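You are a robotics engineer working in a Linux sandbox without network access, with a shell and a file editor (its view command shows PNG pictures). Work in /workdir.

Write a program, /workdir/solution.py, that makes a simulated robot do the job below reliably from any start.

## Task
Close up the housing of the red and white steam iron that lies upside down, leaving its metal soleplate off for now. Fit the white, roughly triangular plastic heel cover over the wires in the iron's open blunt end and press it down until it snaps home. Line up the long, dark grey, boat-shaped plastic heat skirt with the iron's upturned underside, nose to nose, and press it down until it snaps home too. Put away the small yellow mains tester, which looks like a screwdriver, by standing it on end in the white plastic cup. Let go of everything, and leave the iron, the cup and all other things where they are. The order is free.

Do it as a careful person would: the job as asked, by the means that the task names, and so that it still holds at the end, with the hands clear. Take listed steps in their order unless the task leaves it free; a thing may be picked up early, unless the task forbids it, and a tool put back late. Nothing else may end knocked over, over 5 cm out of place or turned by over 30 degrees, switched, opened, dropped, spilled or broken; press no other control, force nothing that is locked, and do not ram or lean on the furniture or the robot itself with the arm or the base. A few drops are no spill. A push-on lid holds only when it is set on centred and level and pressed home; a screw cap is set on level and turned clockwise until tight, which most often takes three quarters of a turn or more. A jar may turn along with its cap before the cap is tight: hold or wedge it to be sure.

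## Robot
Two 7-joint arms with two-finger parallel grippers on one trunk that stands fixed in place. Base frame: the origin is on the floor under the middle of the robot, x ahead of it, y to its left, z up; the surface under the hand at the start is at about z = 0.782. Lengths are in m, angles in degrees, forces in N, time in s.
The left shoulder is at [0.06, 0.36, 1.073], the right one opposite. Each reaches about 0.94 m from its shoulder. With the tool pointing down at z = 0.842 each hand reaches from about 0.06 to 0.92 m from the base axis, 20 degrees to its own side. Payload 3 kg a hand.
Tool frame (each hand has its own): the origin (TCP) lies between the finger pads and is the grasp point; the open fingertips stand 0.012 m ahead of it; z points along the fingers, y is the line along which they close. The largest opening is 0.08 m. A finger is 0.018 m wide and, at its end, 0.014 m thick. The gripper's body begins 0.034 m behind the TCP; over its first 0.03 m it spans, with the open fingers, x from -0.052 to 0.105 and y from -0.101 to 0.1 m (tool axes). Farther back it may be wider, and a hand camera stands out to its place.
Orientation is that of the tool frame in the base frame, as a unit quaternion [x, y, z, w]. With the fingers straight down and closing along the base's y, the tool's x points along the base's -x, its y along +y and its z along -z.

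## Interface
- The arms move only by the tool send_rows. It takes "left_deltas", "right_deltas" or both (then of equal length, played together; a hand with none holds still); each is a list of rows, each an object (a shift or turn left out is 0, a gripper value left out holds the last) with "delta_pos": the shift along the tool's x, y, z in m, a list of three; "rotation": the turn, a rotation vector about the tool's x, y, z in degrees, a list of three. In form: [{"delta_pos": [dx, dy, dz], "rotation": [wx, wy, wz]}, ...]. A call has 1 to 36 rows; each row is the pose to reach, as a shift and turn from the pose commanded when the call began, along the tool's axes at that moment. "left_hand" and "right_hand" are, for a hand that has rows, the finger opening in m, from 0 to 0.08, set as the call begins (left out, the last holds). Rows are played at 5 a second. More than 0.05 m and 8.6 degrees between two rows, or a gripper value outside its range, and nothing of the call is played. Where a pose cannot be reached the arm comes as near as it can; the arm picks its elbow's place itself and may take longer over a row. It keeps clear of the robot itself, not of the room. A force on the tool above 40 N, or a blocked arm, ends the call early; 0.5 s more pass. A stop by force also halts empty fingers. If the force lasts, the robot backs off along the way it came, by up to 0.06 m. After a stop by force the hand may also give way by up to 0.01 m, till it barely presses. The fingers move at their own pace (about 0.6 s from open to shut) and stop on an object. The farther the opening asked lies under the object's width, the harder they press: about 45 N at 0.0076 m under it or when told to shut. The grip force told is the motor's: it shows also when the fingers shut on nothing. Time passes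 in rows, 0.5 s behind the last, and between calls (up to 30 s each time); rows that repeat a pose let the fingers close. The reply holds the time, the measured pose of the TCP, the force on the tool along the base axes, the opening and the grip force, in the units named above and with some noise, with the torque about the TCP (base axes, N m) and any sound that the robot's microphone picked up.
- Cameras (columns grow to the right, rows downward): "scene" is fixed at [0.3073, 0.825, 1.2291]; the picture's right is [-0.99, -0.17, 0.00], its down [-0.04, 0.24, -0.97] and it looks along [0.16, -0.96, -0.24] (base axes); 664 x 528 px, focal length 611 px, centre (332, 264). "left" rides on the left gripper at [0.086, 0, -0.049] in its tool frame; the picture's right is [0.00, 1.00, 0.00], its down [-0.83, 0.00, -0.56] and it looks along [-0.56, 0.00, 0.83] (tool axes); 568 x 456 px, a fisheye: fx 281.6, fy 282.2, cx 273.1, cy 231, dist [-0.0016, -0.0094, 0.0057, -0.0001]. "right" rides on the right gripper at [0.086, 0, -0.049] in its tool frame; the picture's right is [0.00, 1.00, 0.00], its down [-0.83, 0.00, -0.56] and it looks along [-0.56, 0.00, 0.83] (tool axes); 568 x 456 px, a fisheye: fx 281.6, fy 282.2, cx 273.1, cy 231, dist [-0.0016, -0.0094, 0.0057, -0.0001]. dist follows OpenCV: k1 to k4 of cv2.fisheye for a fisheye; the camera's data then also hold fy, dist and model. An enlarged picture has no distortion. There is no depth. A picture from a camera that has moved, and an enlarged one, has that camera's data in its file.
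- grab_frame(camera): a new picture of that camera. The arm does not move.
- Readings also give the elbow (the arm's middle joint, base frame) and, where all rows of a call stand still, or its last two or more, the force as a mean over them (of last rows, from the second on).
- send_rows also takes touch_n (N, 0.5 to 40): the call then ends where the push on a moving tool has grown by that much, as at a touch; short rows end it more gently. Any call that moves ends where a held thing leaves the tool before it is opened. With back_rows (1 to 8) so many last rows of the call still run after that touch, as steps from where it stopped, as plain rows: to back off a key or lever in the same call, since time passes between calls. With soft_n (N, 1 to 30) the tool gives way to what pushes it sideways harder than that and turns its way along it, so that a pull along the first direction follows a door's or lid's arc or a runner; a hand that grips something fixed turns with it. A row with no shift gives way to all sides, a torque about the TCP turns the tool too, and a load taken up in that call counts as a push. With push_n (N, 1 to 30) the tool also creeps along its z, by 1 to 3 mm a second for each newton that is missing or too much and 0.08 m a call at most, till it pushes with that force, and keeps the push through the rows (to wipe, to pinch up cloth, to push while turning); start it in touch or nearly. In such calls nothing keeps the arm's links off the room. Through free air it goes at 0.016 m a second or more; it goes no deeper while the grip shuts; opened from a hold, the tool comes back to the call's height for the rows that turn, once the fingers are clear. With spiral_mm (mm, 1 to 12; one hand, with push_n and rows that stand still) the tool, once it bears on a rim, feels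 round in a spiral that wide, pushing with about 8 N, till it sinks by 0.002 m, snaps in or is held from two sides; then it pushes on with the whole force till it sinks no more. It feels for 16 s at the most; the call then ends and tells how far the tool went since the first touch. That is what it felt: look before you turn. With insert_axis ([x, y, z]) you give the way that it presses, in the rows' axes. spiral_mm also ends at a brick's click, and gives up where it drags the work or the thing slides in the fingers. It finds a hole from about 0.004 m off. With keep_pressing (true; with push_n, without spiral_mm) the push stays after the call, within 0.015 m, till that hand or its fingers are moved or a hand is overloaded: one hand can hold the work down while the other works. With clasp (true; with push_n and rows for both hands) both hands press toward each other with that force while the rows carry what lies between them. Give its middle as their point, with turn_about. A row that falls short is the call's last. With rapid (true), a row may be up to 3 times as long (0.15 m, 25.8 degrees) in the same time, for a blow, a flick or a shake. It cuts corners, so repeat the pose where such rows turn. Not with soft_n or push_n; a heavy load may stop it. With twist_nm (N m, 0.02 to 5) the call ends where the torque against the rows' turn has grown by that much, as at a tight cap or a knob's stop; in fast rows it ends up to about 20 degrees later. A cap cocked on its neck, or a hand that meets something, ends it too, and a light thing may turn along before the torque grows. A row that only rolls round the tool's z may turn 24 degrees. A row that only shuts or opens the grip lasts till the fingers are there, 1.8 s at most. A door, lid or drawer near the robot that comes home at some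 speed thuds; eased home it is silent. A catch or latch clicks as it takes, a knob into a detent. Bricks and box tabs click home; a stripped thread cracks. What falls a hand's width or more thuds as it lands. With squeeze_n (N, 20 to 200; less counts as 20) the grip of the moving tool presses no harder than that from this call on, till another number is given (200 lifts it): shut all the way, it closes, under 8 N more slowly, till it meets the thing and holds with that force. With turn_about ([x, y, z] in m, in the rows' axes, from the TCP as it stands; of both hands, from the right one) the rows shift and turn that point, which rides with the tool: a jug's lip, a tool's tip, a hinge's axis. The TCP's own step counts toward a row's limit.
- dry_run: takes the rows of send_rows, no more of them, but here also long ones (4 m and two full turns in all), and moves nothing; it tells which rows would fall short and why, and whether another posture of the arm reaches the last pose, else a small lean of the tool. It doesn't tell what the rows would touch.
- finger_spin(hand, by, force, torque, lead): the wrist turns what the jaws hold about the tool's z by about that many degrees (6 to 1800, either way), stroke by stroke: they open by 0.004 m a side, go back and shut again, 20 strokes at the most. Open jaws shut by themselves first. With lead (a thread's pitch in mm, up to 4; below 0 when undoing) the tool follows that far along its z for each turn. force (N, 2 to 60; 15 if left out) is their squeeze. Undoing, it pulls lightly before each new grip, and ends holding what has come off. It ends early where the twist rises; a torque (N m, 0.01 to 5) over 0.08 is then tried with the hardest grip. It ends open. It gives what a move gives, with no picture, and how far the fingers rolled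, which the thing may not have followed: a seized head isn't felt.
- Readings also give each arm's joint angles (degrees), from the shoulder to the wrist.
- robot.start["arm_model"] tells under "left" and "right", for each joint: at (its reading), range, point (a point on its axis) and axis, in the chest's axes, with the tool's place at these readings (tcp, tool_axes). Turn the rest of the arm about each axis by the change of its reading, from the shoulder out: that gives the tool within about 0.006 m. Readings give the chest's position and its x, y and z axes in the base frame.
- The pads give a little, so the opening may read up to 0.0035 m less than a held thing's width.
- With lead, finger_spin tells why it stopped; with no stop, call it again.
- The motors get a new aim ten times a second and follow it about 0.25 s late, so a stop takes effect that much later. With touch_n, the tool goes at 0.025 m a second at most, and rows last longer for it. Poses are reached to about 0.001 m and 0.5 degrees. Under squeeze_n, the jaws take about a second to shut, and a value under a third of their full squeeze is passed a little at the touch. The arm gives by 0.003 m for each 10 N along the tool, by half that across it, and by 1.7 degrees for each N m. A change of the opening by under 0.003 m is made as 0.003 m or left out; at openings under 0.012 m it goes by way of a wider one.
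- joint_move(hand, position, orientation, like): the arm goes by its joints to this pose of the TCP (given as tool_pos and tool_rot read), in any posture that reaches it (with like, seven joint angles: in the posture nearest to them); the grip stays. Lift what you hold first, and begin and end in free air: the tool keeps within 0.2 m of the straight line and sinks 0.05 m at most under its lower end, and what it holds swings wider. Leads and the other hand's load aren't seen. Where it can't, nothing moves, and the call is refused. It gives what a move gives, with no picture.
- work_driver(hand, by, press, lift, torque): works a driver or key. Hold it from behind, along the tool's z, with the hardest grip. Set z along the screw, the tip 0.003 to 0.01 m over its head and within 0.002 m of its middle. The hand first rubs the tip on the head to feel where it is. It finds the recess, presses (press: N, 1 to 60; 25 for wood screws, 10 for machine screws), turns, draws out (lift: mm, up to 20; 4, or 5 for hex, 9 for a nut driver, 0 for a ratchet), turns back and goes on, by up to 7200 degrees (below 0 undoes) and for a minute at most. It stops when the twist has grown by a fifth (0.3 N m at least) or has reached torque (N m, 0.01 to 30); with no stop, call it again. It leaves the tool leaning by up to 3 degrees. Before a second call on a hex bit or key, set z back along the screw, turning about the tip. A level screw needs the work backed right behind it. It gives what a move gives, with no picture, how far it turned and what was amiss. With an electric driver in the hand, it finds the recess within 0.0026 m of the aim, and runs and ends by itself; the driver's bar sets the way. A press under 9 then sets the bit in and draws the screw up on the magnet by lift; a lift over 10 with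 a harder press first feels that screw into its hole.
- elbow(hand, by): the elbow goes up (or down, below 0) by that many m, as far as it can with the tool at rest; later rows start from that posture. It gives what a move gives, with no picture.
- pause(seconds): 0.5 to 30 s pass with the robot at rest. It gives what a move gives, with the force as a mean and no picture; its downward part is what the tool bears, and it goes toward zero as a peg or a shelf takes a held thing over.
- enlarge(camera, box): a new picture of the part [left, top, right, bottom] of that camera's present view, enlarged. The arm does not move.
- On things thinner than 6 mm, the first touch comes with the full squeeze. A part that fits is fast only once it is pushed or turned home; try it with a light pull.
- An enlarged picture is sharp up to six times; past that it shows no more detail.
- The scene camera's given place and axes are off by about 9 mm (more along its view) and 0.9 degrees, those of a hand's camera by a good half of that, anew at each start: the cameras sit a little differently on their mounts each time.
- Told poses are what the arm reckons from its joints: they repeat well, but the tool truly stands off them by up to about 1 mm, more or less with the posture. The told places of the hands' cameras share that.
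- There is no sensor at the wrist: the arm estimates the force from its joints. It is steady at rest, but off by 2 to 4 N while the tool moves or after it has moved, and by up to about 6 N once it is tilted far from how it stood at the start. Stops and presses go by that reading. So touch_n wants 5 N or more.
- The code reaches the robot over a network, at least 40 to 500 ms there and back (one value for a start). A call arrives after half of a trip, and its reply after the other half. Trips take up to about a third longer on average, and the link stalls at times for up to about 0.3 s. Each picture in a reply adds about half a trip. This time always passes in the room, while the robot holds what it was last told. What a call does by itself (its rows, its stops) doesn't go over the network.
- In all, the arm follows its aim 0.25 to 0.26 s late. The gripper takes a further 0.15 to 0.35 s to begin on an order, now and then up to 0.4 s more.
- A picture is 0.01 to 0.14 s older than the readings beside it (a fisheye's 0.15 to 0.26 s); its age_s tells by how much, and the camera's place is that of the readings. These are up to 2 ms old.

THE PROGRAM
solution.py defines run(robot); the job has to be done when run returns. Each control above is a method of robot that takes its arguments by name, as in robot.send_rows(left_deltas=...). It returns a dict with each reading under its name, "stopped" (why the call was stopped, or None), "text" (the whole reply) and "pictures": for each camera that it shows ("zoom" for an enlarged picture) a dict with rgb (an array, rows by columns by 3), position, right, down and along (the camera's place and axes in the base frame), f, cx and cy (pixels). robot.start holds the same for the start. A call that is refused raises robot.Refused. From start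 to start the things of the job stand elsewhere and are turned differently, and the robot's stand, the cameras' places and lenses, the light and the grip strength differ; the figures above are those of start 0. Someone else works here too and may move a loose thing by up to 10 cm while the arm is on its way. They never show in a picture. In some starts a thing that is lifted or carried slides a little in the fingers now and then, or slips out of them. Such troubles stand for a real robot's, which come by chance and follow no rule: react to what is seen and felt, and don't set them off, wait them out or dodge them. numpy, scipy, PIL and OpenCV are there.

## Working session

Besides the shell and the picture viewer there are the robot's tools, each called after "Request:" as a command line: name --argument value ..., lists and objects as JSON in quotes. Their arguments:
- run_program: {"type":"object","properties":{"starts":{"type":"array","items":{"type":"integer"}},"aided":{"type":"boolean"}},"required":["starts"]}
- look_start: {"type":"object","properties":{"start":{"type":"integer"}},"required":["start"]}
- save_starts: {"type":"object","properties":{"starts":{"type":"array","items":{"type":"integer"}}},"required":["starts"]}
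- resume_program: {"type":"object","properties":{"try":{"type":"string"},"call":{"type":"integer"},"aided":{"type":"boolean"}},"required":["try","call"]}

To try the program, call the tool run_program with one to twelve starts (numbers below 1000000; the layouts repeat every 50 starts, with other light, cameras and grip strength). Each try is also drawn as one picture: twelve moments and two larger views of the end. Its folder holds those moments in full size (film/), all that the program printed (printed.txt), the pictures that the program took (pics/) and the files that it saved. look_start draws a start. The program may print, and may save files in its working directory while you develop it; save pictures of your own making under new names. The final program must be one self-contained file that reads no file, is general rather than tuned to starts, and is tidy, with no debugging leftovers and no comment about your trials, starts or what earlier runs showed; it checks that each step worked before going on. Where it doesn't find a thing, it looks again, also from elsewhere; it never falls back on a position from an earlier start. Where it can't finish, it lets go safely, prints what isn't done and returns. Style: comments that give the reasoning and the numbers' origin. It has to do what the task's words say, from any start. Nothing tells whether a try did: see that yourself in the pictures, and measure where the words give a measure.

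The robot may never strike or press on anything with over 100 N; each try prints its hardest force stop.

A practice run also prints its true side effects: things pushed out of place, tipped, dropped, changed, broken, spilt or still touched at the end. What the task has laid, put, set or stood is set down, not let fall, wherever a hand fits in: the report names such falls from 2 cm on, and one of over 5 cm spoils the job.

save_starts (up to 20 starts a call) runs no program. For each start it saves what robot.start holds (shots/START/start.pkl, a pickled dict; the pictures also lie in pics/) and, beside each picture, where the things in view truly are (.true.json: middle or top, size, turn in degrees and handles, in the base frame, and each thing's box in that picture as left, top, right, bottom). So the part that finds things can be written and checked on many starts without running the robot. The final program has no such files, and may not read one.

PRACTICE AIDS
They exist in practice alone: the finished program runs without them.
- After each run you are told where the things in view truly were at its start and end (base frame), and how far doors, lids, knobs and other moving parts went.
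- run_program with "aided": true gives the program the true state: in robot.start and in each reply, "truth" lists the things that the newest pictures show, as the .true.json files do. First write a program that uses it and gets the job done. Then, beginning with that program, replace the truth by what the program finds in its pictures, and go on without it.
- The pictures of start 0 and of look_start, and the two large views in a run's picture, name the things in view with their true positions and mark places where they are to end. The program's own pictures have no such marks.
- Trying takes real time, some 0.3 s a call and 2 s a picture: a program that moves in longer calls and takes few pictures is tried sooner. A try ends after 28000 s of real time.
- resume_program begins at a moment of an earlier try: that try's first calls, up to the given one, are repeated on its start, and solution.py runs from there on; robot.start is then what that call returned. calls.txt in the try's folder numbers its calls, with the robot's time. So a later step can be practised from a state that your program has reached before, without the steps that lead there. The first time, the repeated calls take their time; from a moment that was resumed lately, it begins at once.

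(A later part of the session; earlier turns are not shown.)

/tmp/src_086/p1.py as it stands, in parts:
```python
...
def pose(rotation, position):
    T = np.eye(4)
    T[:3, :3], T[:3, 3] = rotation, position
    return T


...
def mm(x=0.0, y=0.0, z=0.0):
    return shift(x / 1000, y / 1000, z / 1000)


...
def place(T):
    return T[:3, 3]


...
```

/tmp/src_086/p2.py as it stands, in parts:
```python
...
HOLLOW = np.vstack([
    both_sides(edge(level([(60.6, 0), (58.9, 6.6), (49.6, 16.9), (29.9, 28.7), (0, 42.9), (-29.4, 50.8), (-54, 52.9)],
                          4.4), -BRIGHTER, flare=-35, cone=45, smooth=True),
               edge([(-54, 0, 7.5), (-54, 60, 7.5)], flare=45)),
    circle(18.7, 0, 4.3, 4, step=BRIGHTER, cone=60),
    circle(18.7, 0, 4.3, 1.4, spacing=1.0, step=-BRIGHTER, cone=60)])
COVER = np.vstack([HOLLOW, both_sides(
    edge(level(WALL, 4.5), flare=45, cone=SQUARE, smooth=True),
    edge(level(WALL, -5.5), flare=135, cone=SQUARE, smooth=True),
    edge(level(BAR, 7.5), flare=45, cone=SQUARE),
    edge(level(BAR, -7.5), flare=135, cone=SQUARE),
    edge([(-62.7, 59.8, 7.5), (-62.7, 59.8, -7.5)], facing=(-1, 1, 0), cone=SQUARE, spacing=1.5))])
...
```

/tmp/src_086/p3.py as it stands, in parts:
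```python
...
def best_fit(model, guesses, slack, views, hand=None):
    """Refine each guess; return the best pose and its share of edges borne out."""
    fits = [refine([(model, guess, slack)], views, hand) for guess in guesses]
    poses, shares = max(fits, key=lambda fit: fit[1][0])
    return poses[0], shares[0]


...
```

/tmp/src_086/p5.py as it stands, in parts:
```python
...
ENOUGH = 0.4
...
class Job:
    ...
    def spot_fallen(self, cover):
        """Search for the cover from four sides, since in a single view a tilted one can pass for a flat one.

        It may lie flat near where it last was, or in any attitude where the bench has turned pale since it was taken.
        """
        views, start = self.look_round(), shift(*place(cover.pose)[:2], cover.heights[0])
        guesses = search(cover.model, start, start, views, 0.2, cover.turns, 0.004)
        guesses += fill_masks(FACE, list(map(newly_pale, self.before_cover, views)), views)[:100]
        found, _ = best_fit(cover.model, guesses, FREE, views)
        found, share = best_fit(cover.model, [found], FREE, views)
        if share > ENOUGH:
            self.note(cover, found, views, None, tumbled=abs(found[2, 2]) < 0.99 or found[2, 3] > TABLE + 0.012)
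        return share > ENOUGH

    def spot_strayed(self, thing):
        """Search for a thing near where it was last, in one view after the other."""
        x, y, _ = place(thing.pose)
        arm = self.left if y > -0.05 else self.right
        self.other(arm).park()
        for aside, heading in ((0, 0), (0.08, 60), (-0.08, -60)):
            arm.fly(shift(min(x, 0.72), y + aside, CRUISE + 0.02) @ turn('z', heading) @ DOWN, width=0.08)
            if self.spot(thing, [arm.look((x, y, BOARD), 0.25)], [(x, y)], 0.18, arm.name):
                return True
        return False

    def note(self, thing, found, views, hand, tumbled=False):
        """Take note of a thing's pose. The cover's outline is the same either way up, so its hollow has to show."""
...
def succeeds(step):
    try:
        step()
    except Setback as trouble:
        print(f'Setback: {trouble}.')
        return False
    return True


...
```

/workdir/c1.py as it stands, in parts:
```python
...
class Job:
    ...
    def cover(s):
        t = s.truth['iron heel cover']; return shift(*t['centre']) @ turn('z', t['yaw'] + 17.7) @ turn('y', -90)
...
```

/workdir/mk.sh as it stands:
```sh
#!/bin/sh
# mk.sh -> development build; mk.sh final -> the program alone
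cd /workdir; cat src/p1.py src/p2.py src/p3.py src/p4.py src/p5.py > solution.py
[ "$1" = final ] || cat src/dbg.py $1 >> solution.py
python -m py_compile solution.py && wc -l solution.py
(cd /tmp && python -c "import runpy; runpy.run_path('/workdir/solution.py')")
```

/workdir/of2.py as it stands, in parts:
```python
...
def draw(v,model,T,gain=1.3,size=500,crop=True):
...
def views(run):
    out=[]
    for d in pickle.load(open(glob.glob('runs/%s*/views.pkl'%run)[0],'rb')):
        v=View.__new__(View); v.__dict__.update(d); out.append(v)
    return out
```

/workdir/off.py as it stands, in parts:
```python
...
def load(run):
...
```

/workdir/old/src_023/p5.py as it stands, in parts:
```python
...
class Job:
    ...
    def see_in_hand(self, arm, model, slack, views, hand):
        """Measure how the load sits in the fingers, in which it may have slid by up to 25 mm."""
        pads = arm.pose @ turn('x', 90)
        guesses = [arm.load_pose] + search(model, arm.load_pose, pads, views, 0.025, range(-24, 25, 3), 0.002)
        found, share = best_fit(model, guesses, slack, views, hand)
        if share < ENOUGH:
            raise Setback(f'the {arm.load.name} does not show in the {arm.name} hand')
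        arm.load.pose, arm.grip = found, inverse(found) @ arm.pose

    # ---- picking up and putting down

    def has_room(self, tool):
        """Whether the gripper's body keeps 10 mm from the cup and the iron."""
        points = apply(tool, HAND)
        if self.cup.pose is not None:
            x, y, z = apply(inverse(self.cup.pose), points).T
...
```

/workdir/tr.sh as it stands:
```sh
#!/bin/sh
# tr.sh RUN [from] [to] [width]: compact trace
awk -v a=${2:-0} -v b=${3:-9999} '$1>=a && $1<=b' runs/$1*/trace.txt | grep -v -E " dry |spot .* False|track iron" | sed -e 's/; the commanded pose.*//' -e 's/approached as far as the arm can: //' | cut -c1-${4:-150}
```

```bash
cd /workdir; grep -h spot_fallen runs/086*/trace.txt | cut -c1-150; cat > /tmp/t14.py <<'EOF'
exec(open('of2.py').read())
import pickle
np.set_printoptions(suppress=True,precision=1,linewidth=200)
FREE=np.array([0.02, 0.02, 0.02, 0.1, 0.1, 0.2]); ROCK=np.array([0.02, 0.02, 0.0015, 0.02, 0.02, 0.2])
r='086_start114'; V=views(r); st=pickle.load(open('runs/%s/state.pkl'%r,'rb'))
A=[v for v in V if 140<v.n<=151]; B=[v for v in V if 152<v.n<=159]; print([v.n for v in A],[v.n for v in B])
T=st[153]['things']['cover']['pose']; T2=st[159]['things']['cover']['pose']; print(place(T)*1000,place(T2)*1000)
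M=COVER[len(HOLLOW):]
for dz in (0,-3,-6,-9):
    for m in (M,COVER):
        F,s=best_fit(m,[mm(z=dz)@T],FREE,A); print(dz,place(F)*1000,s.round(2),end='  | ')
        F,s=best_fit(m,[mm(z=dz)@T],FREE,A+B,'left'); print(place(F)*1000,round(s*100),end='  | ')
    print()
ims=[]
for v in A+B:
    im=np.zeros((400,400,3),np.uint8); d=draw(v,COVER,T2,size=400); im[:d.shape[0],:d.shape[1]]=d; ims.append(im)
cv2.imwrite('/tmp/o.png',np.vstack([np.hstack(ims[:3]),np.hstack(ims[3:6])])[...,::-1])
EOF
python /tmp/t14.py
```

```text
132 313.7 spot_fallen True [559.9  44.7 795.8 -38.3   1. ] [ 0.03 -0.01  1.  ] True [0.88, 0.67, 0.66, 0.55] 
151 362.8 spot_fallen True [562.5  17.5 795.9 -42.7   1. ] [ 0.03 -0.01  1.  ] True [0.65, 0.68, 0.68, 0.58] 
167 336.5 spot_fallen True [541.7  96.1 791.1 -38.2   1. ] [-0.04  0.    1.  ] False [0.9, 0.62, 0.62, 0.62] 
114 233.9 spot_fallen True [545.   94.3 791.9 -43.3   1. ] [-0.05  0.    1.  ] False [0.8, 0.57, 0.57, 0.57] 
[145, 147, 149, 151] [155, 157]
[562.5  17.5 795.9] [560.8  18.4 791.8]
0 [562.5  17.5 795.9] 0.68  | [560.8  18.4 791.8] 67  | 0 [562.5  17.6 795.6] 0.46  | [562.1  17.9 790.3] 49  | 
-3 [562.5  17.5 795.9] 0.68  | [560.8  18.4 791.8] 68  | -3 [562.5  17.6 795.6] 0.46  | [562.   17.9 790.1] 49  | 
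-6 [562.5  17.5 795.9] 0.68  | [560.8  18.4 791.8] 68  | -6 [563.4  18.6 790.7] 0.42  | [562.3  17.8 789.7] 49  | 
-9 [562.9  15.6 795. ] 0.62  | [561.4  17.8 788.4] 56  | -9 [562.8  17.  789.3] 0.42  | [562.1  17.7 789.5] 48  | 
```

View /tmp/o.png

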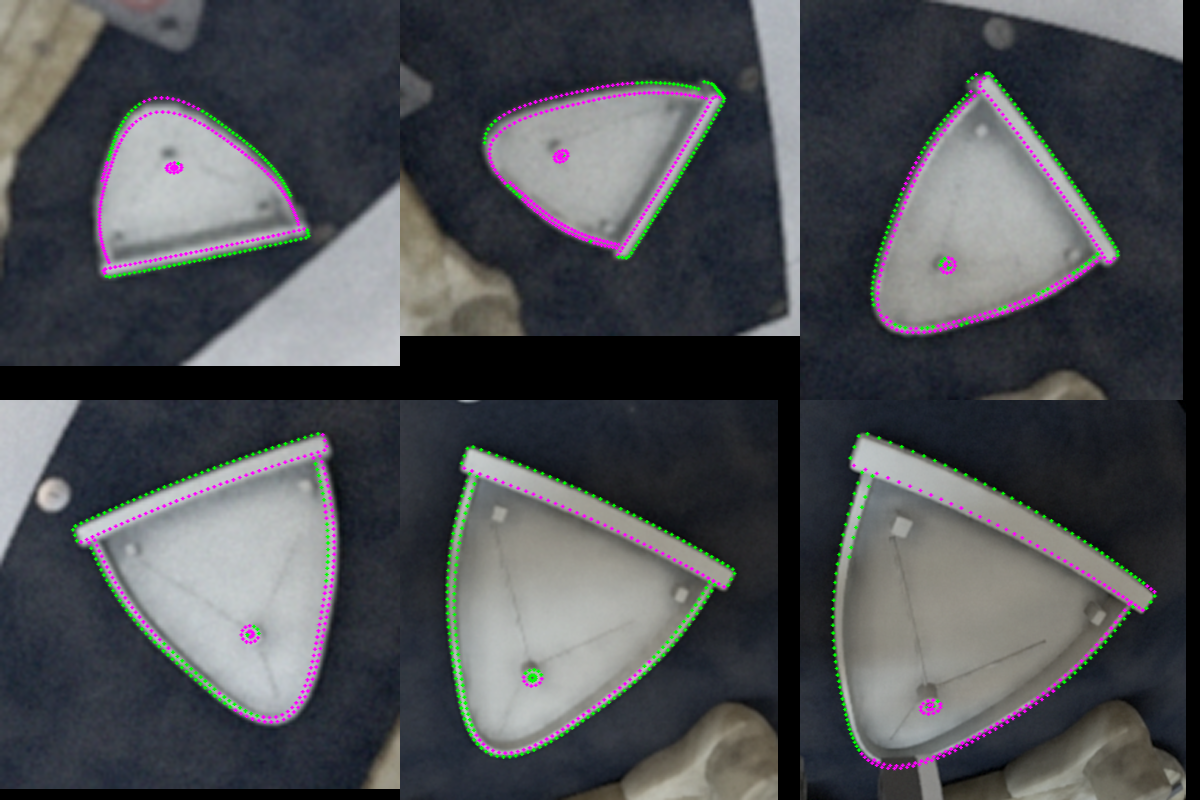

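```bash
cd /workdir; awk '$1>=120 && $1<=140' runs/086_start121/joints.txt | cut -c1-110; ./tr.sh 086_start121 120 999 200; sed -n '138,140p' runs/086_start121/calls.txt | cut -c1-250
```

```text
121 right [   6   54   12   62  -33   49 -124] [ 878.5 -201.4  942.7] [0.0, 0.1, 2.2] 0.0144 ['offer_cover', '
122 right [   7   56   12   59  -33   50 -124] [ 881.7 -193.1  936.4] [-0.3, -0.7, 1.7] 0.0144 ['offer_cover',
123 right [   7   56   12   59  -33   50 -124] [ 881.9 -193.3  934.3] [-0.7, -1.8, 2.8] 0.0144 ['succeeds', 'f
124 right [   7   56   12   59  -33   50 -124] [ 882.  -193.4  932.5] [0.1, -1.2, 2.9] 0.0144 ['succeeds', 'fi
125 right [   7   56   12   59  -33   50 -124] [ 882.  -193.4  932.4] [-0.4, -1.4, 5.6] 0.0144 ['succeeds', 'f
126 right [   7   56   12   59  -34   50 -124] [ 882.  -193.4  932.4] [-1.0, -1.7, 8.3] 0.0144 ['succeeds', 'f
127 right [   7   56   12   59  -34   50 -124] [ 882.2 -193.4  932.3] [-1.7, -2.1, 11.0] 0.0144 ['succeeds', '
128 right [   7   56   12   59  -34   50 -124] [ 882.3 -193.5  932.3] [-2.3, -2.3, 13.5] 0.0144 ['succeeds', '
129 right [   7   56   12   59  -34   50 -124] [ 882.7 -193.6  932.2] [-3.5, -2.8, 16.6] 0.0144 ['succeeds', '
130 right [   7   56   12   59  -34   50 -124] [ 882.5 -193.5  931.1] [0.0, -2.8, 16.7] 0.0144 ['succeeds', 'f
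131 right [   7   56   12   59  -34   50 -124] [ 882.5 -193.5  931.1] [-0.7, -3.2, 19.4] 0.0144 ['succeeds', '
132 right [   7   56   12   59  -34   50 -124] [ 882.5 -193.5  931. ] [-1.2, -3.4, 20.8] 0.0144 ['succeeds', '
133 right [   7   56   12   59  -34   49 -124] [ 882.6 -193.5  931. ] [-1.9, -3.7, 23.3] 0.0144 ['succeeds', '
134 right [   7   56   12   59  -34   49 -124] [ 882.7 -193.5  931. ] [-2.7, -4.1, 25.9] 0.0144 ['succeeds', '
135 right [   7   56   12   59  -34   49 -124] [ 882.9 -193.4  930.9] [-3.4, -4.2, 28.5] 0.0144 ['succeeds', '
136 right [   7   56   12   59  -34   49 -124] [ 883.1 -193.4  931. ] [-3.9, -3.3, 30.7] 0.0144 ['succeeds', '
137 right [   7   56   12   59  -34   49 -124] [ 883.2 -193.4  930.9] [-5.1, -3.9, 33.3] 0.0144 ['succeeds', '
138 right [   7   56   12   59  -33   50 -124] [ 882.2 -192.9  931.7] [-0.3, -1.2, 2.8] 0.0144 ['succeeds', 'f
139 right [   7   56   12   59  -33   50 -124] [ 881.9 -193.1  930.8] [1.3, -0.8, 1.4] 0.0303 ['succeeds', 'fi
140 right [   7   50   13   64  -33   51 -124] [ 867.1 -185.7  966.9] [-0.2, -1.0, 0.7] 0.0303 ['fit_cover', '
120 292.5 hold [ 2.5 -0.9 -0.8 -0.5  0.1 -0.2] [0.76]
138 320.4 ! ['heard: snap']
138 320.4 press_home True [-0.3, -1.2, 2.8]
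138 320.4 s send_rows
139 322.7 s send_rows
140 324.4 s send_rows
```

```bash
cd /workdir; python - <<'EOF'
s=open('src/p5.py').read()
old=s[s.index("        if share > ENOUGH:\n            self.note(cover, found"):s.index("    def spot_strayed")]
new='''        if share < ENOUGH:
            return False
        # From so far, its upper and lower edges run together, which leaves its height open by the wall's 10 mm.
        flat = abs(found[2, 2]) > 0.99 and found[2, 3] < cover.heights[0] + 0.01
        self.note(cover, found, views, None, tumbled=not flat)
        if flat:
            cover.pose[2, 3] = cover.heights[0]
        return True

'''
s=s.replace(old,new)
s=s.replace('''    except Setback as trouble:
        print(f'Setback: {trouble}.')''','''    except (Setback, ValueError, cv2.error) as trouble:  # the last two: a picture gave no usable numbers
        print(f'Setback: {trouble}.')''')
open('src/p5.py','w').write(s)
EOF
./mk.sh
```

```text
1479 solution.py
```

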